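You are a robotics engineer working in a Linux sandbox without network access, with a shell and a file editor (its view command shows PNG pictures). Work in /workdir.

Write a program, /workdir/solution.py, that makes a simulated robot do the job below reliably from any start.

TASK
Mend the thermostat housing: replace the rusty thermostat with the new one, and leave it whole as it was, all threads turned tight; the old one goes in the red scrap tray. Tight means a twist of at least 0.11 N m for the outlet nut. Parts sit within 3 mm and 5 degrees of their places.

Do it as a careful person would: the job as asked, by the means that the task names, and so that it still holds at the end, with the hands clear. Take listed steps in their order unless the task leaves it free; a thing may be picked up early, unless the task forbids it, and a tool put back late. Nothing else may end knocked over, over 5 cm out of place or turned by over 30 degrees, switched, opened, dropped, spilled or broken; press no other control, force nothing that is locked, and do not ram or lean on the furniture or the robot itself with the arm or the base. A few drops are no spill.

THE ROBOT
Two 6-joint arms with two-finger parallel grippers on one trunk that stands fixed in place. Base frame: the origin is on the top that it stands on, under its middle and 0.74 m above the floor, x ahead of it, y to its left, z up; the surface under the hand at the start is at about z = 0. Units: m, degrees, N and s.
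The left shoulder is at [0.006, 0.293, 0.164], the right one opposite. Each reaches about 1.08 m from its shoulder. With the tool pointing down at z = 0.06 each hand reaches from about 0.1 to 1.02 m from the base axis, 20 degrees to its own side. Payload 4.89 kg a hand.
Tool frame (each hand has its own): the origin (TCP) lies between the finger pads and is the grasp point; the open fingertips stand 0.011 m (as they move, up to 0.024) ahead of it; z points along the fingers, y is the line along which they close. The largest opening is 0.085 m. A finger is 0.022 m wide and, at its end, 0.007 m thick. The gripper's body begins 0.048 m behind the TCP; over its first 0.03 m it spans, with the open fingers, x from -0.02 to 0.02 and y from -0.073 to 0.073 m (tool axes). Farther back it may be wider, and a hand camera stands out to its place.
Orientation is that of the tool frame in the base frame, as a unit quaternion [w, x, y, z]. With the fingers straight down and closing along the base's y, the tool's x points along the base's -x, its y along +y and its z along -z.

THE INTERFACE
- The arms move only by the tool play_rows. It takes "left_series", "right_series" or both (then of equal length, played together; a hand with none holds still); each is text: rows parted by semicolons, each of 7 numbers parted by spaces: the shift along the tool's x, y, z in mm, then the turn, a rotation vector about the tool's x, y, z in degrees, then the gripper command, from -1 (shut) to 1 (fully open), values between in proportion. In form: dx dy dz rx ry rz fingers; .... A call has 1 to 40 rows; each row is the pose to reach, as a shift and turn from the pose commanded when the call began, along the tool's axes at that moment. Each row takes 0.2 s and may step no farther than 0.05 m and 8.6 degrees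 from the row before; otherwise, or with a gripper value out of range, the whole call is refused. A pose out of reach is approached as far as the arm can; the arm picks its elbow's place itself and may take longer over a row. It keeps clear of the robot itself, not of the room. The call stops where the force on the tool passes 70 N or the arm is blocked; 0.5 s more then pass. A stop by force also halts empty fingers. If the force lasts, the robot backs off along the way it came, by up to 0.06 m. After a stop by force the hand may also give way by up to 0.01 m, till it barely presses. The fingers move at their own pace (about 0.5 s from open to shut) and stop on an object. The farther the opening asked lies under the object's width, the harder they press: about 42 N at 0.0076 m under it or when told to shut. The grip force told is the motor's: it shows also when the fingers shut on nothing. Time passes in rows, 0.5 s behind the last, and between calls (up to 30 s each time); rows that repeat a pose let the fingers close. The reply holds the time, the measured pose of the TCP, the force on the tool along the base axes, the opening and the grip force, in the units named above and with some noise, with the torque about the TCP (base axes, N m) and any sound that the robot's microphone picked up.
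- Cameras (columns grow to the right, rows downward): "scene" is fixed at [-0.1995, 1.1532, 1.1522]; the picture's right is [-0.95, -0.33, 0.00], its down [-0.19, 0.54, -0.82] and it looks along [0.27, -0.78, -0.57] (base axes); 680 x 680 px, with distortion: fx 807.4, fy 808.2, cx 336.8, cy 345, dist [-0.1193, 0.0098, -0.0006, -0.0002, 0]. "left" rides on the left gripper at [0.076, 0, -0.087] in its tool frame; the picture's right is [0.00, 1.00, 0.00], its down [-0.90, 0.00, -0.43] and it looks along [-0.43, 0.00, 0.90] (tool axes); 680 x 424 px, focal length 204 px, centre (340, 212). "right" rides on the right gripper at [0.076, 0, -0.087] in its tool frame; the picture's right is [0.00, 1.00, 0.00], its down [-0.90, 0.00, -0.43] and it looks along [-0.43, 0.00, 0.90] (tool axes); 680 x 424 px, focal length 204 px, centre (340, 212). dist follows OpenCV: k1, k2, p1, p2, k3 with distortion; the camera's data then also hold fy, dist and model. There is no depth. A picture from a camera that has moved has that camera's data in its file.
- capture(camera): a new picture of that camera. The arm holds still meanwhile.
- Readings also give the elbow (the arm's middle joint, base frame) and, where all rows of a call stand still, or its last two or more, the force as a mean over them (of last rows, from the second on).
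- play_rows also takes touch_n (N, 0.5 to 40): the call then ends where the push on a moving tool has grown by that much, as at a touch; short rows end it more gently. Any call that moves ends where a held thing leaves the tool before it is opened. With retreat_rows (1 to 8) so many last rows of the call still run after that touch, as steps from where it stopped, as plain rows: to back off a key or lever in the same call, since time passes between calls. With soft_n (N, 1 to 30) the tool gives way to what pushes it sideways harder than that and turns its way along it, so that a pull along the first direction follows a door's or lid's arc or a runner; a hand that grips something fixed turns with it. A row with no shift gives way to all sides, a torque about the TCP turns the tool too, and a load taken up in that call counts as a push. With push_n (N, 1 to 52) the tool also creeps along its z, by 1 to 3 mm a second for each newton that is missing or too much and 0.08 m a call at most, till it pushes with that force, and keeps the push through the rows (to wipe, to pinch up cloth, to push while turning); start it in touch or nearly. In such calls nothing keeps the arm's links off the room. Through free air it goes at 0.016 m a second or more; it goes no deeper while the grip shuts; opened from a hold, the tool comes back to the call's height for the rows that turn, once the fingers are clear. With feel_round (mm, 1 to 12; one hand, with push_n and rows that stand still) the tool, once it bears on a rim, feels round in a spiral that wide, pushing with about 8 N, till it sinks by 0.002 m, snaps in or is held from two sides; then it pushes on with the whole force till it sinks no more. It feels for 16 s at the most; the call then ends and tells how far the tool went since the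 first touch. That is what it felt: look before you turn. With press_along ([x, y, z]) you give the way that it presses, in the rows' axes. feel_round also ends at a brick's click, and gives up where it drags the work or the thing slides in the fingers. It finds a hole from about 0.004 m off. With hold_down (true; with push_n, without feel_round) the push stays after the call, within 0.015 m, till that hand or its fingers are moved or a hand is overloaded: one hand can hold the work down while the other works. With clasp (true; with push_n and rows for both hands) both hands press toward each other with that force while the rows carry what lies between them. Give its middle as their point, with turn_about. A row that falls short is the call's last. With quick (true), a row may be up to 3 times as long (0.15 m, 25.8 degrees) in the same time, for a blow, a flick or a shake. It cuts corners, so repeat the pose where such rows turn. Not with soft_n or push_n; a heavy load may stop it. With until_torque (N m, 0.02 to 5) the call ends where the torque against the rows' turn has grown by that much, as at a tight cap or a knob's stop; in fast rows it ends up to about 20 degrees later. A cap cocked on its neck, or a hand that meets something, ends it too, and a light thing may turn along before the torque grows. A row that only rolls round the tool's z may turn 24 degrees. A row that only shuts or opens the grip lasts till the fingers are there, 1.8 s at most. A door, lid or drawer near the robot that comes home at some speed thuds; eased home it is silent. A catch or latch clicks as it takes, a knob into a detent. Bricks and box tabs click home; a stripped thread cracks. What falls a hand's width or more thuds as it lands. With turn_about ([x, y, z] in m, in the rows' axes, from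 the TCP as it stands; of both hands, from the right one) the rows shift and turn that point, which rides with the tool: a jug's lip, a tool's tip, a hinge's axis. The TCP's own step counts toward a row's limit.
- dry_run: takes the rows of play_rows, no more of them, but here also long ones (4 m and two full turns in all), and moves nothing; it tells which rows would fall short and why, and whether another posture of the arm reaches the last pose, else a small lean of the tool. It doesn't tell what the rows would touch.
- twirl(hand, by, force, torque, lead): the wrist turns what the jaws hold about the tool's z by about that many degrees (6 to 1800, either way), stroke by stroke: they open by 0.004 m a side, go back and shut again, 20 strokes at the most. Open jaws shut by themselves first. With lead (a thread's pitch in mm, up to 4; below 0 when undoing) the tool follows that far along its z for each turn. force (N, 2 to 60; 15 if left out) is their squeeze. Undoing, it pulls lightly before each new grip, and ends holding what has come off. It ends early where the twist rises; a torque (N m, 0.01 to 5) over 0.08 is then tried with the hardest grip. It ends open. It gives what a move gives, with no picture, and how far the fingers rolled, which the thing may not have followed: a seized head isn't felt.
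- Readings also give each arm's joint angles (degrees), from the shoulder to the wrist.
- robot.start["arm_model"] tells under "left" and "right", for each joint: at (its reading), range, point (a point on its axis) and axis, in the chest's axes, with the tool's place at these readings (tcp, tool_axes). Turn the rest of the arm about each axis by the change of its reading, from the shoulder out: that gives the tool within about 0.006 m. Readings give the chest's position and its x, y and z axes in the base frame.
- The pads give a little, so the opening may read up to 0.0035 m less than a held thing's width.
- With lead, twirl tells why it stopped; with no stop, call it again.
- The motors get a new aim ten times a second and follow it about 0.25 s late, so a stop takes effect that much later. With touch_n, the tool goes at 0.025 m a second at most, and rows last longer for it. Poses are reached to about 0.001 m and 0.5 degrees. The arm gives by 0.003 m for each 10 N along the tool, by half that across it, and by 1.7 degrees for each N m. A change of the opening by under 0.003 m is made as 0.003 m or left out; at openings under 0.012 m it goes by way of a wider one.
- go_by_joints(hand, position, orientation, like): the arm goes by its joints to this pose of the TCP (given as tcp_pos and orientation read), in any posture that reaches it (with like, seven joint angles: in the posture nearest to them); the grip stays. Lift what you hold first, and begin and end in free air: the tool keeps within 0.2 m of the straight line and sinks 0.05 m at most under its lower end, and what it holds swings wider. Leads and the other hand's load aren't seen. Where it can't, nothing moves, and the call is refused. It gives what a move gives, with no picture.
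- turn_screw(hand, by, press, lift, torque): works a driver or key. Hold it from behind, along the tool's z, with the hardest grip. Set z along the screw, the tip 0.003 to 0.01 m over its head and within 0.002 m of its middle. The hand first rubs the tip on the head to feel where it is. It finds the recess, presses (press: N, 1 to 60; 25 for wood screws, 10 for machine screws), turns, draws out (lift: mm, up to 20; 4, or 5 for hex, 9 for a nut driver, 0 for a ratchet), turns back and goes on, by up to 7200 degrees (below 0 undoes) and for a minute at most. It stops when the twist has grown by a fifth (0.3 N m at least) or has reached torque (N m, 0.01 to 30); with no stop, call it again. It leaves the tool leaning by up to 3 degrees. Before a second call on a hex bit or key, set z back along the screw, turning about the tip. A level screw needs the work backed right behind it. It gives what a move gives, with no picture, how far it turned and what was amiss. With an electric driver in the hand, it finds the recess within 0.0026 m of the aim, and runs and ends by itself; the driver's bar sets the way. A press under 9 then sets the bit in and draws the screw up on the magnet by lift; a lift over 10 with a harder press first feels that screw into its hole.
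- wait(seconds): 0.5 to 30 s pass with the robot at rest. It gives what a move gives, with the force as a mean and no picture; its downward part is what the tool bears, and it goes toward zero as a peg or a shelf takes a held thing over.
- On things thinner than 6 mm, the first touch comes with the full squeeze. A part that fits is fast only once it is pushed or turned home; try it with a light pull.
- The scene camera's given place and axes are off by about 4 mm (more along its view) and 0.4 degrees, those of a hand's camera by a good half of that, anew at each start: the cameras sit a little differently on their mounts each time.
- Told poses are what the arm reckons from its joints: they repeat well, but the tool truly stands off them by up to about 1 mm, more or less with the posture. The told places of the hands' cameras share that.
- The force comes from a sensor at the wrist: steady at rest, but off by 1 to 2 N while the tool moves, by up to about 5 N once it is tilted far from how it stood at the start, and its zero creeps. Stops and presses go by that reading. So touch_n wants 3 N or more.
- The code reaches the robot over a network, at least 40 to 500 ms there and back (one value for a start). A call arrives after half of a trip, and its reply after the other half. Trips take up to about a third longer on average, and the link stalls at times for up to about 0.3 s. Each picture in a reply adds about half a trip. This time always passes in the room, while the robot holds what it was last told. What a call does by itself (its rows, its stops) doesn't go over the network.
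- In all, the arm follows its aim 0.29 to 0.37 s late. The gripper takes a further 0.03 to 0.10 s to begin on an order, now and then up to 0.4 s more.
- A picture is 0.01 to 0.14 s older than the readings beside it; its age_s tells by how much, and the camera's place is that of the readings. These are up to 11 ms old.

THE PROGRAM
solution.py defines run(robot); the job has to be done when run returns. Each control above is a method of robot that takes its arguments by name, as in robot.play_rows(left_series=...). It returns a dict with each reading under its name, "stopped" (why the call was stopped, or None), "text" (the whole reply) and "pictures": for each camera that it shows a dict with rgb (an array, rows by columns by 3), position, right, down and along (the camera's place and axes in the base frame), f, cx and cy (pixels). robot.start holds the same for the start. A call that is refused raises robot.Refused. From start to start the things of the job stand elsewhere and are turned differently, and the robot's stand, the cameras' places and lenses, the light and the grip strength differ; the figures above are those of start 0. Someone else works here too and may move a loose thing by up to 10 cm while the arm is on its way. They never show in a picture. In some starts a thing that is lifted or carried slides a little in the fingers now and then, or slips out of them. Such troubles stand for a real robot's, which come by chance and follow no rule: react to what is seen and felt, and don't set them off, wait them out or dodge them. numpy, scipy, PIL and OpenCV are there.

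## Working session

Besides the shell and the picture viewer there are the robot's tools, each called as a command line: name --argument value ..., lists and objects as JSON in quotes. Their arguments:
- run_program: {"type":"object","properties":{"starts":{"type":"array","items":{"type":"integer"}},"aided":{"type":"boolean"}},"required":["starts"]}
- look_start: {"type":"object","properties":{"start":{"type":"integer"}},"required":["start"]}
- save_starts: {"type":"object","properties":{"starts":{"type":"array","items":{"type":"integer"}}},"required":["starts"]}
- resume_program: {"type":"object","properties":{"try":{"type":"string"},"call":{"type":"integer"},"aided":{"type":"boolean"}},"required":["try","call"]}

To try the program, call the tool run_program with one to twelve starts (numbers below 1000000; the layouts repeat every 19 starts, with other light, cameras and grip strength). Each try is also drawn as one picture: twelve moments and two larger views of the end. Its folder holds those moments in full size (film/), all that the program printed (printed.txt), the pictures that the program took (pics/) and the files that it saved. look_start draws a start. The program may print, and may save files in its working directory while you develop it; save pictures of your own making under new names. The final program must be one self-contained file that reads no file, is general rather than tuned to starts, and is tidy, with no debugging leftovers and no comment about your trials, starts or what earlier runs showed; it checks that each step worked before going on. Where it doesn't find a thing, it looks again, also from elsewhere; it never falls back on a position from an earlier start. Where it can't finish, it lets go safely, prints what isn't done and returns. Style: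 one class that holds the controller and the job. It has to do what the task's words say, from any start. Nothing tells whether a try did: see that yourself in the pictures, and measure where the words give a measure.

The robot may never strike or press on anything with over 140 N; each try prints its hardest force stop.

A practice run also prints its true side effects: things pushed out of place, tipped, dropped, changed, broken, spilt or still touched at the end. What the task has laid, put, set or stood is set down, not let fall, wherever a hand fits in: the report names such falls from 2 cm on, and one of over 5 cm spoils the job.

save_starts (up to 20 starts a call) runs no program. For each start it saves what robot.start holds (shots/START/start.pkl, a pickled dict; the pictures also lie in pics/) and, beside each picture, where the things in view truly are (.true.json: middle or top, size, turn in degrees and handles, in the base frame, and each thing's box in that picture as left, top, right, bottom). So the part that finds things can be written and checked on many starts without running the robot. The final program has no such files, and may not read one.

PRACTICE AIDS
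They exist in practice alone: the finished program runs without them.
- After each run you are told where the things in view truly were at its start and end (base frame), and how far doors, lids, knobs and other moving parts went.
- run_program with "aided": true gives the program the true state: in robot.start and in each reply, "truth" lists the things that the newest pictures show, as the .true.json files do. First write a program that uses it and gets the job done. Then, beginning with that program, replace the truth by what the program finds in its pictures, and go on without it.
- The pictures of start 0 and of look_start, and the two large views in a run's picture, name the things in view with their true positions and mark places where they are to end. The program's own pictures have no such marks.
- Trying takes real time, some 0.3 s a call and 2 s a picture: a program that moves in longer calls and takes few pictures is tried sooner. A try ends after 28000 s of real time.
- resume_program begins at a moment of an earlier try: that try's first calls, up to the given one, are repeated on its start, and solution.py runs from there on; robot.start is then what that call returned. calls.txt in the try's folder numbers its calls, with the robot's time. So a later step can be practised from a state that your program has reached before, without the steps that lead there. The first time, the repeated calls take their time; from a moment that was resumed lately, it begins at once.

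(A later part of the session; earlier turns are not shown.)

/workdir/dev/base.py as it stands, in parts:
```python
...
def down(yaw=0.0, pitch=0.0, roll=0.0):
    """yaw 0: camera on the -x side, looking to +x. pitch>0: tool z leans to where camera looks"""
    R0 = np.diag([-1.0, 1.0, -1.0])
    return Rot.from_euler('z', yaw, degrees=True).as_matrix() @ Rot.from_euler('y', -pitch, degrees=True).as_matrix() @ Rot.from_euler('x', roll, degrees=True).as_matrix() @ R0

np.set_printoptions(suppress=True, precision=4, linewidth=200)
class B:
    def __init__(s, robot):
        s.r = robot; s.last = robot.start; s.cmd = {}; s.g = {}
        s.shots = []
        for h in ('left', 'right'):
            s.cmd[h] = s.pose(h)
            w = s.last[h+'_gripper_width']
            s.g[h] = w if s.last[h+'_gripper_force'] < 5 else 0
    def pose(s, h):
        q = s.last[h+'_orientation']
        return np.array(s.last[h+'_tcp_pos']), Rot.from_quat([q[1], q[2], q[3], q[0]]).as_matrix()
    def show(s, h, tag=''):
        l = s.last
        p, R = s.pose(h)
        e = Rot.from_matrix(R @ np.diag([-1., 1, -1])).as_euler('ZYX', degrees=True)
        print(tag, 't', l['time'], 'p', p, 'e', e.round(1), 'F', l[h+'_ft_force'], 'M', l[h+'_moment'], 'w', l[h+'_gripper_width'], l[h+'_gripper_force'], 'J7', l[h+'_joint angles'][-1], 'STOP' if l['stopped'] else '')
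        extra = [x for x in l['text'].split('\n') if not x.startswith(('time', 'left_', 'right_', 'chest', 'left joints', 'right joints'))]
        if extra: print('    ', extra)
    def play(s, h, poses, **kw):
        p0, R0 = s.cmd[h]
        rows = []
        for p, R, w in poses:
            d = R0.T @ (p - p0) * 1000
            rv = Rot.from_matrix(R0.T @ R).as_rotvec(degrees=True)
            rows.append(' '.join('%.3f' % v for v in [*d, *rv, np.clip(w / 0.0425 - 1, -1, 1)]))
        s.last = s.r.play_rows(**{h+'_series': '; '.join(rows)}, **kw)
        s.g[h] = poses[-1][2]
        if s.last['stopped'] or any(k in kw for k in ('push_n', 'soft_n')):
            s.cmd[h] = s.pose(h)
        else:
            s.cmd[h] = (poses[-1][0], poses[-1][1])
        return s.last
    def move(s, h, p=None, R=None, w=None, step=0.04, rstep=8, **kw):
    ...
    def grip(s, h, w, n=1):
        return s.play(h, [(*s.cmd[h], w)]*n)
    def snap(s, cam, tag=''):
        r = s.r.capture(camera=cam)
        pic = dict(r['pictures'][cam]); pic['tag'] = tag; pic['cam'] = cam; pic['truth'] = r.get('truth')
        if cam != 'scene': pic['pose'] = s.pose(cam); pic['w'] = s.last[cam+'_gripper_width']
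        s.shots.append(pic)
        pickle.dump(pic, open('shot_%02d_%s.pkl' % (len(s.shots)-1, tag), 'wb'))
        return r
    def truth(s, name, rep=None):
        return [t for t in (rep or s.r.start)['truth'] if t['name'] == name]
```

View /workdir/v/m.png

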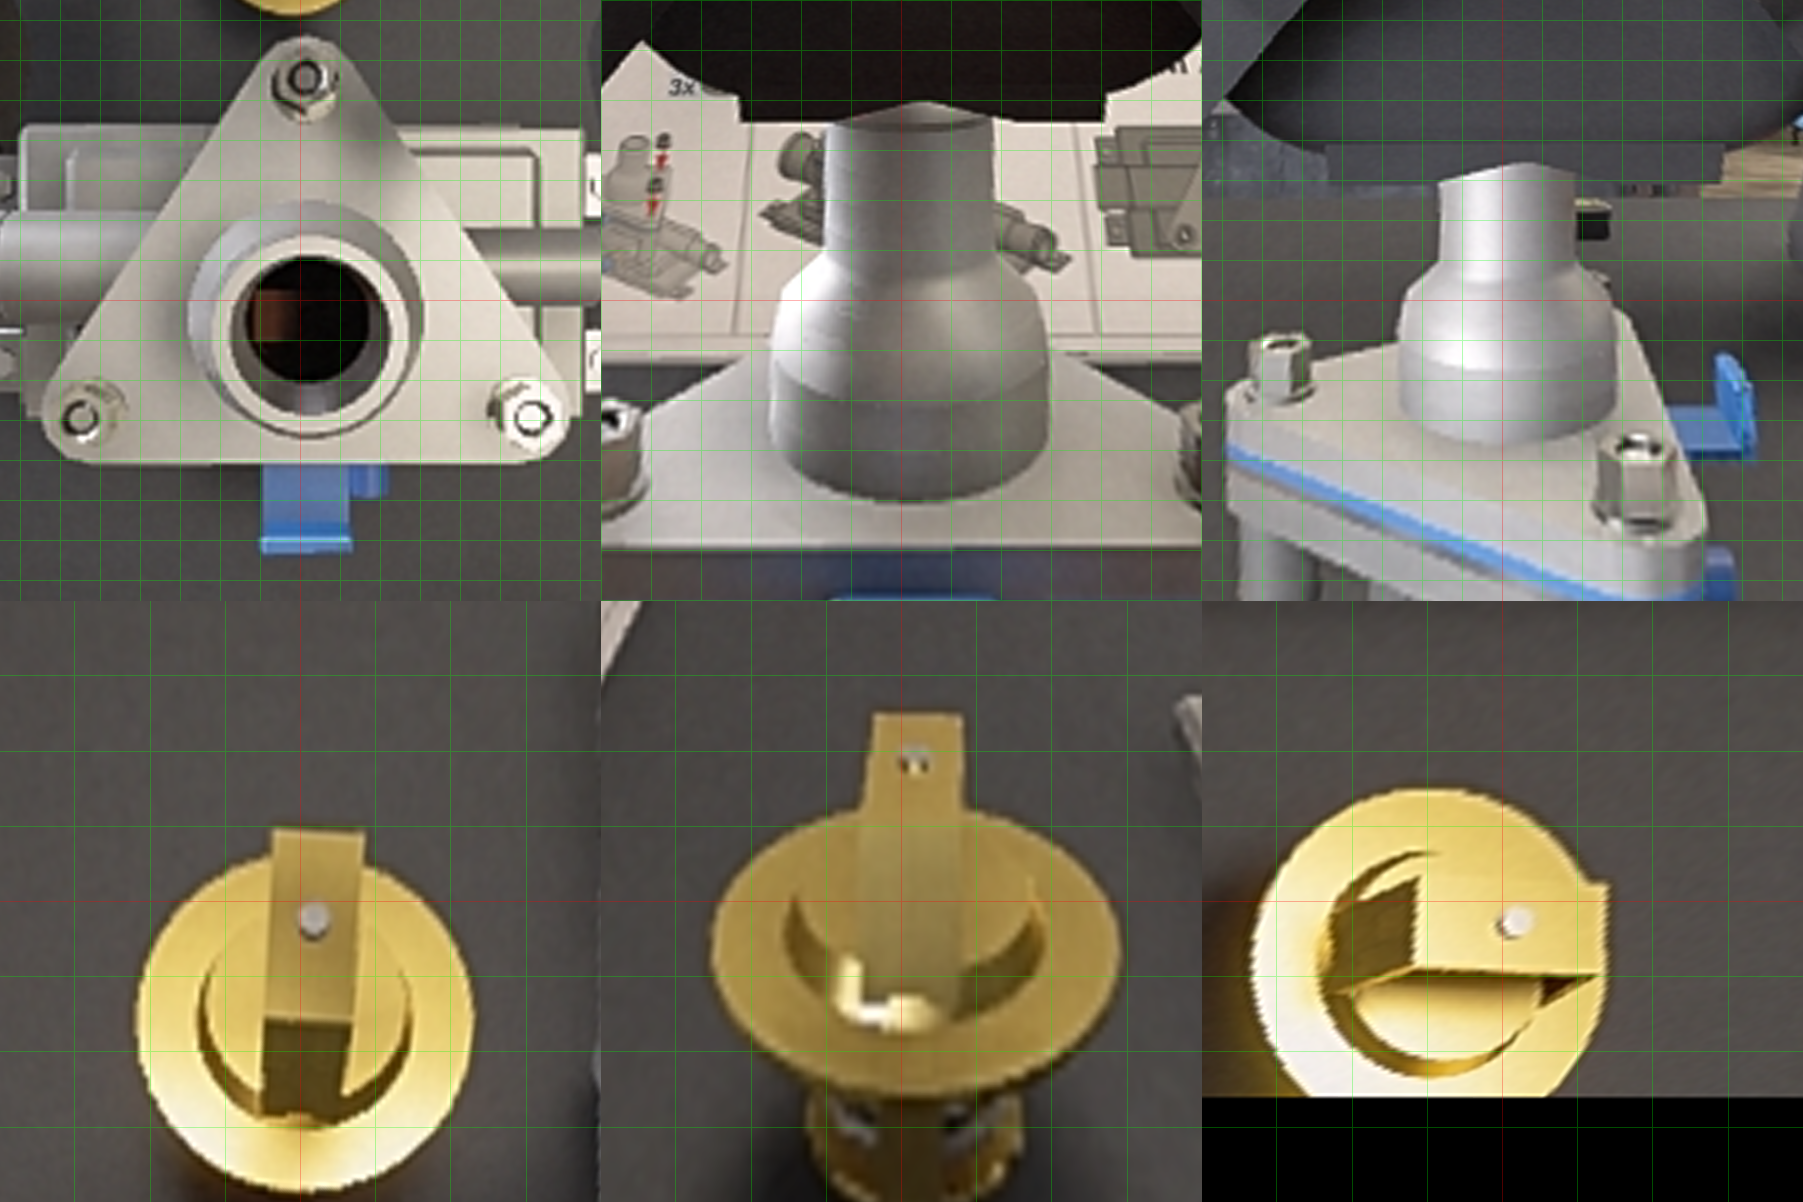

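```bash
cd /workdir; python3 - <<'EOF'
s=open('dev/base.py').read()
s=s.replace("class B:","import builtins\n_log=open('log.txt','w')\ndef print(*a):\n    builtins.print(*a,file=_log,flush=True)\nclass B:").replace("shot_%02d","shot_%03d")
s=s.replace("""        if s.last['stopped'] or any(k in kw for k in ('push_n', 'soft_n')):
            s.cmd[h] = s.pose(h)
""","""        if s.last['stopped'] and 'leaves' in s.last['stopped']+'x' or 'sound' in s.last['text']: s.show(h,'EVENT')
        if s.last['stopped'] or any(k in kw for k in ('push_n', 'soft_n')):
            s.cmd[h] = s.pose(h)
            if 'as much as was asked' not in (s.last['stopped'] or 'as much as was asked'): s.show(h,'ODD')
""")
s=s.replace("if extra: print","extra=[x for x in extra if 'as much as was asked' not in x]\n        if extra: print")
open('dev/base.py','w').write(s)
EOF
cat > dev/e4.py <<'EOF'

class Lost(Exception): pass
def run(robot):
    b = B(robot); h='left'
    try: job(b,robot,h)
    except Lost as e:
        builtins.print('lost',e)
        b.last=robot.wait(seconds=2); b.show(h); b.snap(h,'lost')
        p=b.cmd[h][0].copy(); p[2]=0.25
        b.move(h,p,w=0.085); r=b.snap(h,'lost')
        for t in r['truth']: print('  after',t['name'],t.get('centre'),t.get('yaw'),t.get('tilt'))
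def job(b,robot,h):
    V=lambda *a: np.array(a,float)
    Z=lambda z: V(0,0,z)
    def exact(p,R=None,w=None):
        R=b.cmd[h][1] if R is None else R
        b.move(h,p,R,w)
        for k in range(2):
            e=np.linalg.norm((b.pose(h)[0]-p)[:2])
            if e<0.0003: break
            b.cmd[h]=b.pose(h); b.move(h,p,R)
            print('      exact',round(e*1000,2),round(1000*np.linalg.norm((b.pose(h)[0]-p)[:2]),2))
    def travel(p,psi,z,w=None):
        q=b.cmd[h][0].copy()
        if q[2]<z-0.001: q[2]=z; b.move(h,q)
        b.move(h,[p[0],p[1],z],down(psi),w=w)
        exact(V(*p),down(psi))
    def find(name,near,tag):
        r=b.snap(h,tag); c=[t for t in b.truth(name,r) if 'centre' in t]
        if not c: print('   not seen',name); return None
        t=min(c,key=lambda t:np.linalg.norm(np.array(t['centre'])-near)); p,R=b.pose(h)
        print('   ',tag,name,t['centre'],t['yaw'],t['tilt'],'rel',(R.T@(np.array(t['centre'])-p)*1000).round(1),'w',b.last[h+'_gripper_width'],b.last[h+'_gripper_force'],'t',b.last['time'])
        return t
    def held(name,w0):
        t=find(name,b.pose(h)[0],'held')
        if b.last[h+'_gripper_width']<w0: raise Lost(name)
        return t
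    def lower(z,n=4):
        p=b.cmd[h][0].copy(); p[2]=z; b.move(h,p,touch_n=n,step=0.002); b.show(h,'lower')
    b.move('right',[0.30,-0.29,0.62],down(0),step=0.048)
    b.move(h,[0.48,0.05,0.36],down(0,-25.5),step=0.048); r=b.snap(h,'survey')
    H=np.array(b.truth('water outlet')[0]['centre'])-[0.016,0,0.109]
    tray=[t for t in b.truth('red scrap tray',r) if 'centre' in t][0]; new=b.truth('new thermostat',r)[0]; leaf=b.truth('leaflet')[0]
    boxes=[(H[:2],(0.1,0.07),90),(H[:2]+[-0.05,0.25],(0.07,0.036),90),(tray['centre'][:2],(0.07,0.05),tray['yaw']),(new['centre'][:2],(0.04,0.04),0),(leaf['centre'][:2],(0.25,0.11),leaf['yaw']),((0,0),(0.12,0.08),0),((0.06,0.42),(0.16,0.2),0),((0.06,-0.42),(0.12,0.26),0)]
    def spot(rad):
        G=np.stack(np.meshgrid(np.arange(0.13,0.5,0.01),np.arange(-0.3,0.4,0.01)),-1).reshape(-1,2)
        d=np.full(len(G),9.)
        for c,hs,a in boxes:
            a=np.radians(a); q=(G-c)@np.array([[np.cos(a),-np.sin(a)],[np.sin(a),np.cos(a)]])
            d=np.minimum(d,np.linalg.norm(np.maximum(abs(q)-hs,0),axis=1))
        rr=np.linalg.norm(G-[0.06,0.42],axis=1)
        G=G[(d>rad)&(rr>0.3)&(rr<0.8)]; g=G[np.argmin(np.linalg.norm(G-H[:2],axis=1))]
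        boxes.append((g,(rad*0.8,rad*0.8) if rad>0.05 else (0.01,0.01),0)); print('spot',g); return V(*g,0)
    gs=spot(0.08); os_=spot(0.08); ns=[spot(0.04) for i in range(3)]
    b.move(h,H+[0.035,0,0.19],down(0,-25.5)); b.snap(h,'top')
    for yaw in (60,-60,-150):
        b.move(h,H+Z(0.17),down(yaw)); b.snap(h,'cal')
    b.move(h,H+Z(0.19))
    studs=[(H+[-0.024,0.053,0],-65.6,-60),(H+[0.056,0,0],0,0),(H+[-0.024,-0.053,0],65.6,60)]
    OP,SH=0.019,0.008
    for i,(S,c,f) in enumerate(studs):
        P=lambda a: S+Z(0.108+min(a,2160)/360*0.00125)
        travel(S+Z(0.125),f,0.185,w=0.022); b.snap(h,'overnut')
        b.move(h,P(0),touch_n=5); b.grip(h,SH); b.show(h,'nutgrip')
        b.move(h,R=down(c+30)); b.show(h,'first'); tot=c+30-f
        while tot<2170:
            rows=[]
            for k in range(4):
                if tot>2170: break
                if i==0: rows+=[(P(tot),down(c+30),OP)]+[(P(tot),down(c+a),OP) for a in (7,-16,-30)]+[(P(tot),down(c-30),SH)]+[(P(tot),down(c+a),SH) for a in (-7,16,30)]+[(P(tot+60),down(c+30),SH)]
                if i==1: rows+=[(P(tot),down(c+a),OP) for a in (28,5,-18,-30)]+[(P(tot),down(c+a),SH) for a in (-28,-5,18,29)]+[(P(tot+60),down(c+30),SH)]
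                if i==2: rows+=[(P(tot),down(c+a),OP) for a in (29,6,-17,-29,-30)]+[(P(tot),down(c+a),SH) for a in (-29,-6,17,29)]+[(P(tot+60),down(c+30),SH)]
                tot+=60
            b.play(h,rows); b.show(h,'tot %d'%tot)
            if tot<600: find('outlet nut',P(tot),'nut')
        for k in range(30):
            b.play(h,[(P(tot)+Z(0.002),down(c+30),0)]*3); b.show(h,'pull')
            if b.last[h+'_tcp_pos'][2]>P(tot)[2]+0.0014 and b.last[h+'_ft_force'][2]>-2.5: break
            b.play(h,[(P(tot),down(c+30),SH),(P(tot),down(c+30),OP)]+[(P(tot),down(c+a),OP) for a in (7,-16,-30)]+[(P(tot),down(c-30),SH)]+[(P(tot),down(c+a),SH) for a in (-7,16,30)])
        b.move(h,P(tot)+Z(0.015),touch_n=6); b.show(h,'off'); held('outlet nut',0.008)
        travel(ns[i]+Z(0.042),0,0.195); held('outlet nut',0.008)
        lower(0.02); b.grip(h,0.03); b.move(h,ns[i]+Z(0.06)); find('outlet nut',ns[i],'nutset')
    # outlet
    travel(H+Z(0.18),0,0.19,w=0.06); b.snap(h,'nonuts'); b.move(h,H+Z(0.136),touch_n=5); b.grip(h,0); b.show(h,'outlet'); held('water outlet',0.02)
    b.move(h,H+Z(0.17),touch_n=15); b.show(h,'lift'); held('water outlet',0.02)
    travel(os_+Z(0.08),0,0.18); held('water outlet',0.02); lower(0.055); b.grip(h,0.07); b.move(h,os_+Z(0.13)); find('water outlet',os_,'outset')
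    # gasket
    L=V(-0.057,0,0)
    travel(H+Z(0.13),0,0.19,w=0.085); b.snap(h,'gasket')
    travel(H+L+Z(0.13),-90,0.13); find('outlet gasket',H,'gasket'); b.grip(h,0.016); b.move(h,H+L+Z(0.098),touch_n=5); b.grip(h,0); b.show(h,'gasket'); held('outlet gasket',0.001)
    b.move(h,H+L+Z(0.135),touch_n=10); b.show(h,'lift'); held('outlet gasket',0.001)
    travel(gs+L+Z(0.045),-90,0.15); held('outlet gasket',0.001); lower(0.022); b.grip(h,0.016); b.move(h,gs+L+Z(0.08)); b.grip(h,0.085); find('outlet gasket',gs,'gasset')
    # old
    travel(H+Z(0.135),-90,0.15,w=0.085); find('rusty thermostat',H,'old'); b.grip(h,0.026); b.move(h,H+Z(0.0995),touch_n=5); b.grip(h,0); b.show(h,'old'); held('rusty thermostat',0.008)
    b.move(h,H+Z(0.14),touch_n=20); b.show(h,'lift'); held('rusty thermostat',0.008)
    T=V(*tray['centre'][:2],0)
    for k in range(2):
        travel(T+Z(0.18),-90,0.18); t=find('red scrap tray',T,'tray'); T=V(*t['centre'][:2],0)
    b.move(h,T+Z(0.085)); held('rusty thermostat',0.008); lower(0.055); b.grip(h,0.03); b.move(h,T+Z(0.13)); find('rusty thermostat',T,'oldset')
    travel(H+Z(0.135),-90,0.18,w=0.085); b.snap(h,'empty')
    travel(H+Z(0.12),0,0.13); b.snap(h,'empty')
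    # new
    t=new; psi=(t['yaw']+140)%180-140
    for k in range(2):
        T=V(*t['centre'][:2],0); psi+=(t['yaw']-psi+90)%180-90
        travel(T+Z(0.11),psi,0.18 if k==0 else 0.11,w=0.05); t=find('new thermostat',T,'new')
    b.grip(h,0.026); b.move(h,T+Z(0.0625),touch_n=5); b.grip(h,0); b.show(h,'new'); held('new thermostat',0.008)
    travel(H+Z(0.145),-90,0.18); held('new thermostat',0.008); lower(0.09); held('new thermostat',0.008); b.grip(h,0.03); b.move(h,H+Z(0.135)); b.grip(h,0.085); find('new thermostat',H,'newset')
    # gasket back
    def frame(name,at,off,L,psi0,z,w):
        psi=psi0; O=at; a=0
        for k in range(2):
            Rz=Rot.from_euler('z',a,degrees=True).as_matrix()
            travel(O+Rz@L+Z(z),psi0+a,0.16 if k==0 else z,w=w); t=find(name,O,'back'); a=t['yaw']+90
            Rz=Rot.from_euler('z',a,degrees=True).as_matrix()
            N=V(*t['centre'][:2],0)-Rz@V(off,0,0)
            if np.linalg.norm(N-O)<0.0015: break
            O=N
        return O+Rz@L
    G=frame('outlet gasket',gs,0.0053,L,-90,0.08,0.06); b.grip(h,0.016); b.move(h,G+Z(0.05)); b.move(h,G+Z(0.03),touch_n=5); b.grip(h,0); held('outlet gasket',0.001)
    travel(H+L+Z(0.135),-90,0.15); held('outlet gasket',0.001); lower(0.09); held('outlet gasket',0.001); b.grip(h,0.016); b.move(h,H+L+Z(0.135)); b.grip(h,0.085); find('outlet gasket',H,'gasseat')
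    G=frame('water outlet',os_,0.016,Z(0),0,0.12,0.06); b.move(h,G+Z(0.065),touch_n=5); b.grip(h,0); held('water outlet',0.02)
    travel(H+Z(0.168),0,0.18); held('water outlet',0.02); lower(0.13,6); held('water outlet',0.02)
    if b.pose(h)[0][2]>0.146:
        b.play(h,[(*b.cmd[h],0)]*2,push_n=10,feel_round=4); b.show(h,'feel')
    b.grip(h,0.06); b.move(h,H+Z(0.185)); find('water outlet',H,'outseat')
    for i,(S,c,f) in enumerate(studs):
        P=lambda a: S+Z(0.1085+max(0,min(a,2160))/360*0.00125)
        N=ns[i]
        for k in range(2):
            travel(N+Z(0.06),0,0.195 if k==0 else 0.12,w=0.03); t=find('outlet nut',N,'nutback')
            if np.linalg.norm(t['centre'][:2]-N[:2])<0.0015: break
            N=V(*t['centre'][:2],0)
        b.move(h,N+Z(0.028),touch_n=5); b.grip(h,0); held('outlet nut',0.008)
        travel(S+Z(0.13),c+30,0.195); held('outlet nut',0.008); lower(0.11)
        b.play(h,[(*b.cmd[h],0)]*2,push_n=6,**({'feel_round':3} if b.pose(h)[0][2]>0.117 else {})); b.show(h,'feel'); held('outlet nut',0.008)
        Q=b.pose(h)[0]
        b.play(h,[(Q,down(c-a),0) for a in (-22,-14,-6,2,10,18,26,30,30)],push_n=5); b.show(h,'start'); held('outlet nut',0.008); tot=2100
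        b.grip(h,OP); b.cmd[h]=b.pose(h); exact(P(tot),down(c-30))
        while tot>200:
            rows=[]
            for k in range(4):
                rows+=[(P(tot),down(c-30),OP)]+[(P(tot),down(c-a),OP) for a in (7,-16,-30)]+[(P(tot),down(c+30),SH)]+[(P(tot),down(c-a),SH) for a in (-7,16,30)]+[(P(tot-60),down(c-30),SH)]
                tot-=60
            b.play(h,rows); b.show(h,'tot %d'%tot)
            if tot>1800: held('outlet nut',0.008)
        held('outlet nut',0.008)
        for k in range(12):
            b.play(h,[(*b.cmd[h],OP)]); b.move(h,P(tot),down(c+30)); b.grip(h,0); b.show(h,'regrip')
            b.move(h,R=down(c-30),rstep=3,until_torque=0.15); b.show(h,'tight'); tot-=60
            if b.last['stopped']: break
        b.last=robot.wait(seconds=0.5); b.show(h,'wait'); held('outlet nut',0.008)
        b.grip(h,0.022); b.move(h,S+Z(0.13)); find('outlet nut',S,'nutdone')
    travel(H+Z(0.2),0,0.2,w=0.085); b.snap(h,'end')
EOF
cat dev/base.py dev/e4.py > solution.py
```

```text
(no output)
```

run_program --starts '[0,1,2,3,4,5,7,8,9,10,14,15]' --aided true

```text
start 0: the program crashed; ended at 5 s after 3 calls; force stops 0; side effects: none; picture: runs/009_start0/film.png
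truly, at the start (base frame, m): new thermostat middle [0.447, -0.027, 0.026], turned -93.0 degrees; outlet gasket middle [0.335, -0.03, 0.077], turned -90.0 degrees; water outlet middle [0.346, -0.03, 0.109], turned -90.0 degrees; outlet nut middle [0.386, -0.03, 0.086], turned -90.0 degrees; outlet nut middle [0.306, 0.023, 0.086], turned -90.0 degrees; outlet nut middle [0.306, -0.083, 0.086], turned -90.0 degrees; leaflet middle [0.613, -0.059, 0.133], turned -90.0 degrees; thermostat stand middle [0.28, 0.22, 0.017], turned -90.0 degrees
truly, at the end (base frame, m): new thermostat middle [0.447, -0.027, 0.026], turned -93.0 degrees; outlet gasket middle [0.335, -0.03, 0.077], turned -90.0 degrees; water outlet middle [0.346, -0.03, 0.109], turned -90.0 degrees; outlet nut middle [0.386, -0.03, 0.086], turned -90.0 degrees; outlet nut middle [0.306, 0.023, 0.086], turned -90.0 degrees; outlet nut middle [0.306, -0.083, 0.086], turned -90.0 degrees; red scrap tray top [0.147, -0.08, 0.004], turned 108.0 degrees; leaflet middle [0.613, -0.059, 0.133], turned -90.0 degrees; thermostat stand middle [0.28, 0.22, 0.017], turned -90.0 degrees
Traceback (most recent call last):
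  File "solution.py", line 75, in run
    try: job(b,robot,h)
         ~~~^^^^^^^^^^^
  File "solution.py", line 113, in job
    tray=[t for t in b.truth('red scrap tray',r) if 'centre' in t][0]; new=b.truth('new thermostat',r)[0]; leaf=b.truth('leaflet')[0]
         ~~~~~~~~~~~~~~~~~~~~~~~~~~~~~~~~~~~~~~~~~~~~~~~~~~~~~~~~~^^^
IndexError: list index out of range

start 1: the program ran to its end; ended at 395 s after 154 calls; force stops 0; side effects: none; picture: runs/009_start1/film.png
truly, at the start (base frame, m): new thermostat middle [0.208, 0.24, 0.026], turned -78.0 degrees; outlet gasket middle [0.335, 0.12, 0.077], turned -90.0 degrees; water outlet middle [0.346, 0.12, 0.109], turned -90.0 degrees; outlet nut middle [0.386, 0.12, 0.086], turned -90.0 degrees; outlet nut middle [0.306, 0.173, 0.086], turned -90.0 degrees; outlet nut middle [0.306, 0.067, 0.086], turned -90.0 degrees; red scrap tray top [0.351, -0.182, 0.004], turned -125.0 degrees; leaflet middle [0.613, 0.229, 0.133], turned -93.0 degrees; thermostat stand middle [0.28, 0.37, 0.017], turned -90.0 degrees; red scrap tray middle [0.351, -0.182, 0.014], turned -125.0 degrees
truly, at the end (base frame, m): new thermostat middle [0.208, 0.24, 0.026], turned -78.0 degrees; outlet gasket middle [0.257, -0.059, 0.009], turned -89.0 degrees; water outlet middle [0.267, -0.059, 0.041], turned -89.0 degrees; outlet nut middle [0.211, 0.121, 0.006], turned -56.0 degrees; outlet nut middle [0.438, 0.121, 0.006], turned 89.0 degrees; outlet nut middle [0.439, 0.071, 0.006], turned -150.0 degrees; rusty thermostat middle [0.33, 0.12, 0.063], turned -90.0 degrees; red scrap tray top [0.351, -0.182, 0.004], turned -125.0 degrees; thermostat stand middle [0.28, 0.37, 0.017], turned -90.0 degrees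; leaflet middle [0.613, 0.229, 0.133], turned -93.0 degrees; red scrap tray middle [0.351, -0.182, 0.014], turned -125.0 degrees
lost outlet gasket

start 2: the program ran to its end; ended at 408 s after 151 calls; force stops 0; side effects: none; picture: runs/009_start2/film.png
truly, at the start (base frame, m): new thermostat middle [0.405, 0.146, 0.026], turned 59.0 degrees; outlet gasket middle [0.285, 0.12, 0.077], turned -90.0 degrees; water outlet middle [0.296, 0.12, 0.109], turned -90.0 degrees; outlet nut middle [0.336, 0.12, 0.086], turned -90.0 degrees; outlet nut middle [0.256, 0.173, 0.086], turned -90.0 degrees; outlet nut middle [0.256, 0.067, 0.086], turned -90.0 degrees; red scrap tray top [0.372, -0.151, 0.004], turned -127.0 degrees; leaflet middle [0.577, 0.143, 0.133], turned -90.0 degrees; red scrap tray middle [0.372, -0.151, 0.014], turned -127.0 degrees
truly, at the end (base frame, m): new thermostat middle [0.405, 0.146, 0.026], turned 59.0 degrees; outlet gasket middle [0.357, 0.3, 0.009], turned -90.0 degrees; water outlet middle [0.367, 0.3, 0.041], turned -90.0 degrees; outlet nut middle [0.39, 0.06, 0.006], turned -89.0 degrees; outlet nut middle [0.16, 0.12, 0.006], turned -31.0 degrees; outlet nut middle [0.16, 0.069, 0.006], turned -177.0 degrees; rusty thermostat middle [0.28, 0.12, 0.063], turned -90.0 degrees; red scrap tray top [0.372, -0.151, 0.004], turned -127.0 degrees; thermostat stand middle [0.23, 0.37, 0.017], turned -90.0 degrees; leaflet middle [0.577, 0.143, 0.133], turned -90.0 degrees; red scrap tray middle [0.372, -0.151, 0.014], turned -127.0 degrees
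lost outlet gasket

start 3: the program crashed; ended at 4 s after 3 calls; force stops 0; side effects: none; picture: runs/009_start3/film.png
truly, at the start (base frame, m): new thermostat middle [0.164, -0.017, 0.026], turned -48.0 degrees; outlet gasket middle [0.285, -0.03, 0.077], turned -90.0 degrees; water outlet middle [0.296, -0.03, 0.109], turned -90.0 degrees; outlet nut middle [0.336, -0.03, 0.086], turned -90.0 degrees; outlet nut middle [0.256, 0.023, 0.086], turned -90.0 degrees; outlet nut middle [0.256, -0.083, 0.086], turned -90.0 degrees; rusty thermostat middle [0.28, -0.03, 0.063], turned -90.0 degrees; red scrap tray top [0.234, -0.282, 0.004], turned -82.0 degrees; leaflet middle [0.487, -0.096, 0.133], turned -90.0 degrees; red scrap tray middle [0.234, -0.282, 0.014], turned -82.0 degrees
truly, at the end (base frame, m): new thermostat middle [0.164, -0.017, 0.026], turned -48.0 degrees; outlet gasket middle [0.285, -0.03, 0.077], turned -90.0 degrees; water outlet middle [0.296, -0.03, 0.109], turned -90.0 degrees; outlet nut middle [0.336, -0.03, 0.086], turned -90.0 degrees; outlet nut middle [0.256, 0.023, 0.086], turned -90.0 degrees; outlet nut middle [0.256, -0.083, 0.086], turned -90.0 degrees; rusty thermostat middle [0.28, -0.03, 0.063], turned -90.0 degrees; red scrap tray top [0.234, -0.282, 0.004], turned -82.0 degrees; leaflet middle [0.487, -0.096, 0.133], turned -90.0 degrees
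Traceback (most recent call last):
  File "solution.py", line 75, in run
    try: job(b,robot,h)
         ~~~^^^^^^^^^^^
  File "solution.py", line 113, in job
    tray=[t for t in b.truth('red scrap tray',r) if 'centre' in t][0]; new=b.truth('new thermostat',r)[0]; leaf=b.truth('leaflet')[0]
         ~~~~~~~~~~~~~~~~~~~~~~~~~~~~~~~~~~~~~~~~~~~~~~~~~~~~~~~~~^^^
IndexError: list index out of range

start 4: the program crashed; ended at 6 s after 3 calls; force stops 0; side effects: none; picture: runs/009_start4/film.png
truly, at the start (base frame, m): new thermostat middle [0.272, 0.281, 0.026], turned 27.0 degrees; outlet gasket middle [0.235, 0.07, 0.077], turned -90.0 degrees; water outlet middle [0.246, 0.07, 0.109], turned -90.0 degrees; outlet nut middle [0.286, 0.07, 0.086], turned -90.0 degrees; outlet nut middle [0.206, 0.123, 0.086], turned -90.0 degrees; outlet nut middle [0.206, 0.017, 0.086], turned -90.0 degrees; red scrap tray top [0.198, -0.184, 0.004], turned -101.0 degrees; leaflet middle [0.459, 0.148, 0.133], turned -82.0 degrees
truly, at the end (base frame, m): new thermostat middle [0.272, 0.281, 0.026], turned 27.0 degrees; outlet gasket middle [0.235, 0.07, 0.077], turned -90.0 degrees; water outlet middle [0.246, 0.07, 0.109], turned -90.0 degrees; outlet nut middle [0.286, 0.07, 0.086], turned -90.0 degrees; outlet nut middle [0.206, 0.123, 0.086], turned -90.0 degrees; outlet nut middle [0.206, 0.017, 0.086], turned -90.0 degrees; red scrap tray top [0.198, -0.184, 0.004], turned -101.0 degrees; leaflet middle [0.459, 0.148, 0.133], turned -82.0 degrees; leaflet middle [0.776, 0.15, 0.133], turned 90.0 degrees
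Traceback (most recent call last):
  File "solution.py", line 75, in run
    try: job(b,robot,h)
         ~~~^^^^^^^^^^^
  File "solution.py", line 113, in job
    tray=[t for t in b.truth('red scrap tray',r) if 'centre' in t][0]; new=b.truth('new thermostat',r)[0]; leaf=b.truth('leaflet')[0]
         ~~~~~~~~~~~~~~~~~~~~~~~~~~~~~~~~~~~~~~~~~~~~~~~~~~~~~~~~~^^^
IndexError: list index out of range

start 5: the program crashed; ended at 4 s after 3 calls; force stops 0; side effects: none; picture: runs/009_start5/film.png
truly, at the start (base frame, m): new thermostat middle [0.199, 0.055, 0.026], turned -74.0 degrees; outlet gasket middle [0.335, 0.07, 0.077], turned -90.0 degrees; water outlet middle [0.346, 0.07, 0.109], turned -90.0 degrees; outlet nut middle [0.386, 0.07, 0.086], turned -90.0 degrees; outlet nut middle [0.306, 0.123, 0.086], turned -90.0 degrees; outlet nut middle [0.306, 0.017, 0.086], turned -90.0 degrees; red scrap tray top [0.381, -0.221, 0.004], turned -76.0 degrees; leaflet middle [0.558, 0.128, 0.133], turned -103.0 degrees; red scrap tray middle [0.381, -0.221, 0.014], turned -76.0 degrees
truly, at the end (base frame, m): new thermostat middle [0.199, 0.055, 0.026], turned -74.0 degrees; outlet gasket middle [0.335, 0.07, 0.077], turned -90.0 degrees; water outlet middle [0.346, 0.07, 0.109], turned -90.0 degrees; outlet nut middle [0.386, 0.07, 0.086], turned -90.0 degrees; outlet nut middle [0.306, 0.123, 0.086], turned -90.0 degrees; outlet nut middle [0.306, 0.017, 0.086], turned -90.0 degrees; rusty thermostat middle [0.33, 0.07, 0.063], turned -90.0 degrees; red scrap tray top [0.381, -0.221, 0.004], turned -76.0 degrees; leaflet middle [0.558, 0.128, 0.133], turned -103.0 degrees
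Traceback (most recent call last):
  File "solution.py", line 75, in run
    try: job(b,robot,h)
         ~~~^^^^^^^^^^^
  File "solution.py", line 113, in job
    tray=[t for t in b.truth('red scrap tray',r) if 'centre' in t][0]; new=b.truth('new thermostat',r)[0]; leaf=b.truth('leaflet')[0]
         ~~~~~~~~~~~~~~~~~~~~~~~~~~~~~~~~~~~~~~~~~~~~~~~~~~~~~~~~~^^^
IndexError: list index out of range

start 7: the program crashed; ended at 5 s after 3 calls; force stops 0; side effects: none; picture: runs/009_start7/film.png
truly, at the start (base frame, m): new thermostat middle [0.382, 0.218, 0.026], turned -111.0 degrees; outlet gasket middle [0.335, -0.03, 0.077], turned -90.0 degrees; water outlet middle [0.346, -0.03, 0.109], turned -90.0 degrees; outlet nut middle [0.386, -0.03, 0.086], turned -90.0 degrees; outlet nut middle [0.306, 0.023, 0.086], turned -90.0 degrees; outlet nut middle [0.306, -0.083, 0.086], turned -90.0 degrees; rusty thermostat middle [0.33, -0.03, 0.063], turned -90.0 degrees; red scrap tray top [0.31, -0.337, 0.004], turned -73.0 degrees; leaflet middle [0.531, -0.004, 0.133], turned -89.0 degrees; thermostat stand middle [0.28, 0.22, 0.017], turned -90.0 degrees; red scrap tray middle [0.31, -0.337, 0.014], turned -73.0 degrees
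truly, at the end (base frame, m): new thermostat middle [0.382, 0.218, 0.026], turned -111.0 degrees; outlet gasket middle [0.335, -0.03, 0.077], turned -90.0 degrees; water outlet middle [0.346, -0.03, 0.109], turned -90.0 degrees; outlet nut middle [0.386, -0.03, 0.086], turned -90.0 degrees; outlet nut middle [0.306, 0.023, 0.086], turned -90.0 degrees; outlet nut middle [0.306, -0.083, 0.086], turned -90.0 degrees; red scrap tray top [0.31, -0.337, 0.004], turned -73.0 degrees; leaflet middle [0.531, -0.004, 0.133], turned -89.0 degrees; thermostat stand middle [0.28, 0.22, 0.017], turned -90.0 degrees
Traceback (most recent call last):
  File "solution.py", line 75, in run
    try: job(b,robot,h)
         ~~~^^^^^^^^^^^
  File "solution.py", line 113, in job
    tray=[t for t in b.truth('red scrap tray',r) if 'centre' in t][0]; new=b.truth('new thermostat',r)[0]; leaf=b.truth('leaflet')[0]
         ~~~~~~~~~~~~~~~~~~~~~~~~~~~~~~~~~~~~~~~~~~~~~~~~~~~~~~~~~^^^
IndexError: list index out of range

start 8: the program crashed; ended at 4 s after 3 calls; force stops 0; side effects: none; picture: runs/009_start8/film.png
truly, at the start (base frame, m): new thermostat middle [0.223, 0.143, 0.026], turned 82.0 degrees; outlet gasket middle [0.335, 0.07, 0.077], turned -90.0 degrees; water outlet middle [0.346, 0.07, 0.109], turned -90.0 degrees; outlet nut middle [0.386, 0.07, 0.086], turned -90.0 degrees; outlet nut middle [0.306, 0.123, 0.086], turned -90.0 degrees; outlet nut middle [0.306, 0.017, 0.086], turned -90.0 degrees; red scrap tray top [0.32, -0.21, 0.004], turned -118.0 degrees; leaflet middle [0.558, 0.04, 0.133], turned -96.0 degrees; red scrap tray middle [0.32, -0.21, 0.014], turned -118.0 degrees
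truly, at the end (base frame, m): new thermostat middle [0.223, 0.143, 0.026], turned 82.0 degrees; outlet gasket middle [0.335, 0.07, 0.077], turned -90.0 degrees; water outlet middle [0.346, 0.07, 0.109], turned -90.0 degrees; outlet nut middle [0.386, 0.07, 0.086], turned -90.0 degrees; outlet nut middle [0.306, 0.123, 0.086], turned -90.0 degrees; outlet nut middle [0.306, 0.017, 0.086], turned -90.0 degrees; rusty thermostat middle [0.33, 0.07, 0.063], turned -90.0 degrees; red scrap tray top [0.32, -0.21, 0.004], turned -118.0 degrees; leaflet middle [0.558, 0.04, 0.133], turned -96.0 degrees
Traceback (most recent call last):
  File "solution.py", line 75, in run
    try: job(b,robot,h)
         ~~~^^^^^^^^^^^
  File "solution.py", line 113, in job
    tray=[t for t in b.truth('red scrap tray',r) if 'centre' in t][0]; new=b.truth('new thermostat',r)[0]; leaf=b.truth('leaflet')[0]
         ~~~~~~~~~~~~~~~~~~~~~~~~~~~~~~~~~~~~~~~~~~~~~~~~~~~~~~~~~^^^
IndexError: list index out of range

start 9: the program crashed; ended at 5 s after 3 calls; force stops 0; side effects: none; picture: runs/009_start9/film.png
truly, at the start (base frame, m): new thermostat middle [0.159, 0.111, 0.026], turned -55.0 degrees; outlet gasket middle [0.335, 0.02, 0.077], turned -90.0 degrees; water outlet middle [0.346, 0.02, 0.109], turned -90.0 degrees; outlet nut middle [0.386, 0.02, 0.086], turned -90.0 degrees; outlet nut middle [0.306, 0.073, 0.086], turned -90.0 degrees; outlet nut middle [0.306, -0.033, 0.086], turned -90.0 degrees; red scrap tray top [0.204, -0.12, 0.004], turned -90.0 degrees; leaflet middle [0.577, -0.045, 0.133], turned -77.0 degrees
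truly, at the end (base frame, m): new thermostat middle [0.159, 0.111, 0.026], turned -55.0 degrees; outlet gasket middle [0.335, 0.02, 0.077], turned -90.0 degrees; water outlet middle [0.346, 0.02, 0.109], turned -90.0 degrees; outlet nut middle [0.386, 0.02, 0.086], turned -90.0 degrees; outlet nut middle [0.306, 0.073, 0.086], turned -90.0 degrees; outlet nut middle [0.306, -0.033, 0.086], turned -90.0 degrees; rusty thermostat middle [0.33, 0.02, 0.063], turned -90.0 degrees; red scrap tray top [0.204, -0.12, 0.004], turned -90.0 degrees; leaflet middle [0.577, -0.045, 0.133], turned -77.0 degrees
Traceback (most recent call last):
  File "solution.py", line 75, in run
    try: job(b,robot,h)
         ~~~^^^^^^^^^^^
  File "solution.py", line 113, in job
    tray=[t for t in b.truth('red scrap tray',r) if 'centre' in t][0]; new=b.truth('new thermostat',r)[0]; leaf=b.truth('leaflet')[0]
         ~~~~~~~~~~~~~~~~~~~~~~~~~~~~~~~~~~~~~~~~~~~~~~~~~~~~~~~~~^^^
IndexError: list index out of range

start 10: the program crashed; ended at 5 s after 3 calls; force stops 0; side effects: none; picture: runs/009_start10/film.png
truly, at the start (base frame, m): new thermostat middle [0.296, 0.202, 0.026], turned 2.0 degrees; outlet gasket middle [0.335, 0.07, 0.077], turned -90.0 degrees; water outlet middle [0.346, 0.07, 0.109], turned -90.0 degrees; outlet nut middle [0.386, 0.07, 0.086], turned -90.0 degrees; outlet nut middle [0.306, 0.123, 0.086], turned -90.0 degrees; outlet nut middle [0.306, 0.017, 0.086], turned -90.0 degrees; red scrap tray top [0.234, -0.123, 0.004], turned -62.0 degrees; leaflet middle [0.58, 0.084, 0.133], turned -96.0 degrees
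truly, at the end (base frame, m): new thermostat middle [0.296, 0.202, 0.026], turned 2.0 degrees; outlet gasket middle [0.335, 0.07, 0.077], turned -90.0 degrees; water outlet middle [0.346, 0.07, 0.109], turned -90.0 degrees; outlet nut middle [0.386, 0.07, 0.086], turned -90.0 degrees; outlet nut middle [0.306, 0.123, 0.086], turned -90.0 degrees; outlet nut middle [0.306, 0.017, 0.086], turned -90.0 degrees; rusty thermostat middle [0.33, 0.07, 0.063], turned -90.0 degrees; red scrap tray top [0.234, -0.123, 0.004], turned -62.0 degrees; leaflet middle [0.58, 0.084, 0.133], turned -96.0 degrees
Traceback (most recent call last):
  File "solution.py", line 75, in run
    try: job(b,robot,h)
         ~~~^^^^^^^^^^^
  File "solution.py", line 113, in job
    tray=[t for t in b.truth('red scrap tray',r) if 'centre' in t][0]; new=b.truth('new thermostat',r)[0]; leaf=b.truth('leaflet')[0]
         ~~~~~~~~~~~~~~~~~~~~~~~~~~~~~~~~~~~~~~~~~~~~~~~~~~~~~~~~~^^^
IndexError: list index out of range

start 14: the program crashed; ended at 5 s after 3 calls; force stops 0; side effects: none; picture: runs/009_start14/film.png
truly, at the start (base frame, m): new thermostat middle [0.169, 0.004, 0.026], turned 36.0 degrees; outlet gasket middle [0.335, 0.07, 0.077], turned -90.0 degrees; water outlet middle [0.346, 0.07, 0.109], turned -90.0 degrees; outlet nut middle [0.386, 0.07, 0.086], turned -90.0 degrees; outlet nut middle [0.306, 0.123, 0.086], turned -90.0 degrees; outlet nut middle [0.306, 0.017, 0.086], turned -90.0 degrees; red scrap tray top [0.22, -0.157, 0.004], turned -70.0 degrees; leaflet middle [0.542, 0.165, 0.133], turned -86.0 degrees; thermostat stand middle [0.28, 0.32, 0.017], turned -90.0 degrees
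truly, at the end (base frame, m): new thermostat middle [0.169, 0.004, 0.026], turned 36.0 degrees; outlet gasket middle [0.335, 0.07, 0.077], turned -90.0 degrees; water outlet middle [0.346, 0.07, 0.109], turned -90.0 degrees; outlet nut middle [0.386, 0.07, 0.086], turned -90.0 degrees; outlet nut middle [0.306, 0.123, 0.086], turned -90.0 degrees; outlet nut middle [0.306, 0.017, 0.086], turned -90.0 degrees; rusty thermostat middle [0.33, 0.07, 0.063], turned -90.0 degrees; red scrap tray top [0.22, -0.157, 0.004], turned -70.0 degrees; leaflet middle [0.542, 0.165, 0.133], turned -86.0 degrees
Traceback (most recent call last):
  File "solution.py", line 75, in run
    try: job(b,robot,h)
         ~~~^^^^^^^^^^^
  File "solution.py", line 113, in job
    tray=[t for t in b.truth('red scrap tray',r) if 'centre' in t][0]; new=b.truth('new thermostat',r)[0]; leaf=b.truth('leaflet')[0]
         ~~~~~~~~~~~~~~~~~~~~~~~~~~~~~~~~~~~~~~~~~~~~~~~~~~~~~~~~~^^^
IndexError: list index out of range

start 15: the program crashed; ended at 4 s after 3 calls; force stops 0; side effects: none; picture: runs/009_start15/film.png
truly, at the start (base frame, m): new thermostat middle [0.347, 0.136, 0.026], turned 154.0 degrees; outlet gasket middle [0.285, 0.02, 0.077], turned -90.0 degrees; water outlet middle [0.296, 0.02, 0.109], turned -90.0 degrees; outlet nut middle [0.336, 0.02, 0.086], turned -90.0 degrees; outlet nut middle [0.256, 0.073, 0.086], turned -90.0 degrees; outlet nut middle [0.256, -0.033, 0.086], turned -90.0 degrees; rusty thermostat middle [0.28, 0.02, 0.063], turned -90.0 degrees; red scrap tray top [0.127, -0.114, 0.004], turned -109.0 degrees; leaflet middle [0.523, -0.001, 0.133], turned -94.0 degrees; thermostat stand middle [0.23, 0.27, 0.017], turned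 -90.0 degrees
truly, at the end (base frame, m): new thermostat middle [0.347, 0.136, 0.026], turned 154.0 degrees; outlet gasket middle [0.285, 0.02, 0.077], turned -90.0 degrees; water outlet middle [0.296, 0.02, 0.109], turned -90.0 degrees; outlet nut middle [0.336, 0.02, 0.086], turned -90.0 degrees; outlet nut middle [0.256, 0.073, 0.086], turned -90.0 degrees; outlet nut middle [0.256, -0.033, 0.086], turned -90.0 degrees; rusty thermostat middle [0.28, 0.02, 0.063], turned -90.0 degrees; red scrap tray top [0.127, -0.114, 0.004], turned -109.0 degrees; leaflet middle [0.523, -0.001, 0.133], turned -94.0 degrees
Traceback (most recent call last):
  File "solution.py", line 75, in run
    try: job(b,robot,h)
         ~~~^^^^^^^^^^^
  File "solution.py", line 113, in job
    tray=[t for t in b.truth('red scrap tray',r) if 'centre' in t][0]; new=b.truth('new thermostat',r)[0]; leaf=b.truth('leaflet')[0]
         ~~~~~~~~~~~~~~~~~~~~~~~~~~~~~~~~~~~~~~~~~~~~~~~~~~~~~~~~~^^^
IndexError: list index out of range
```

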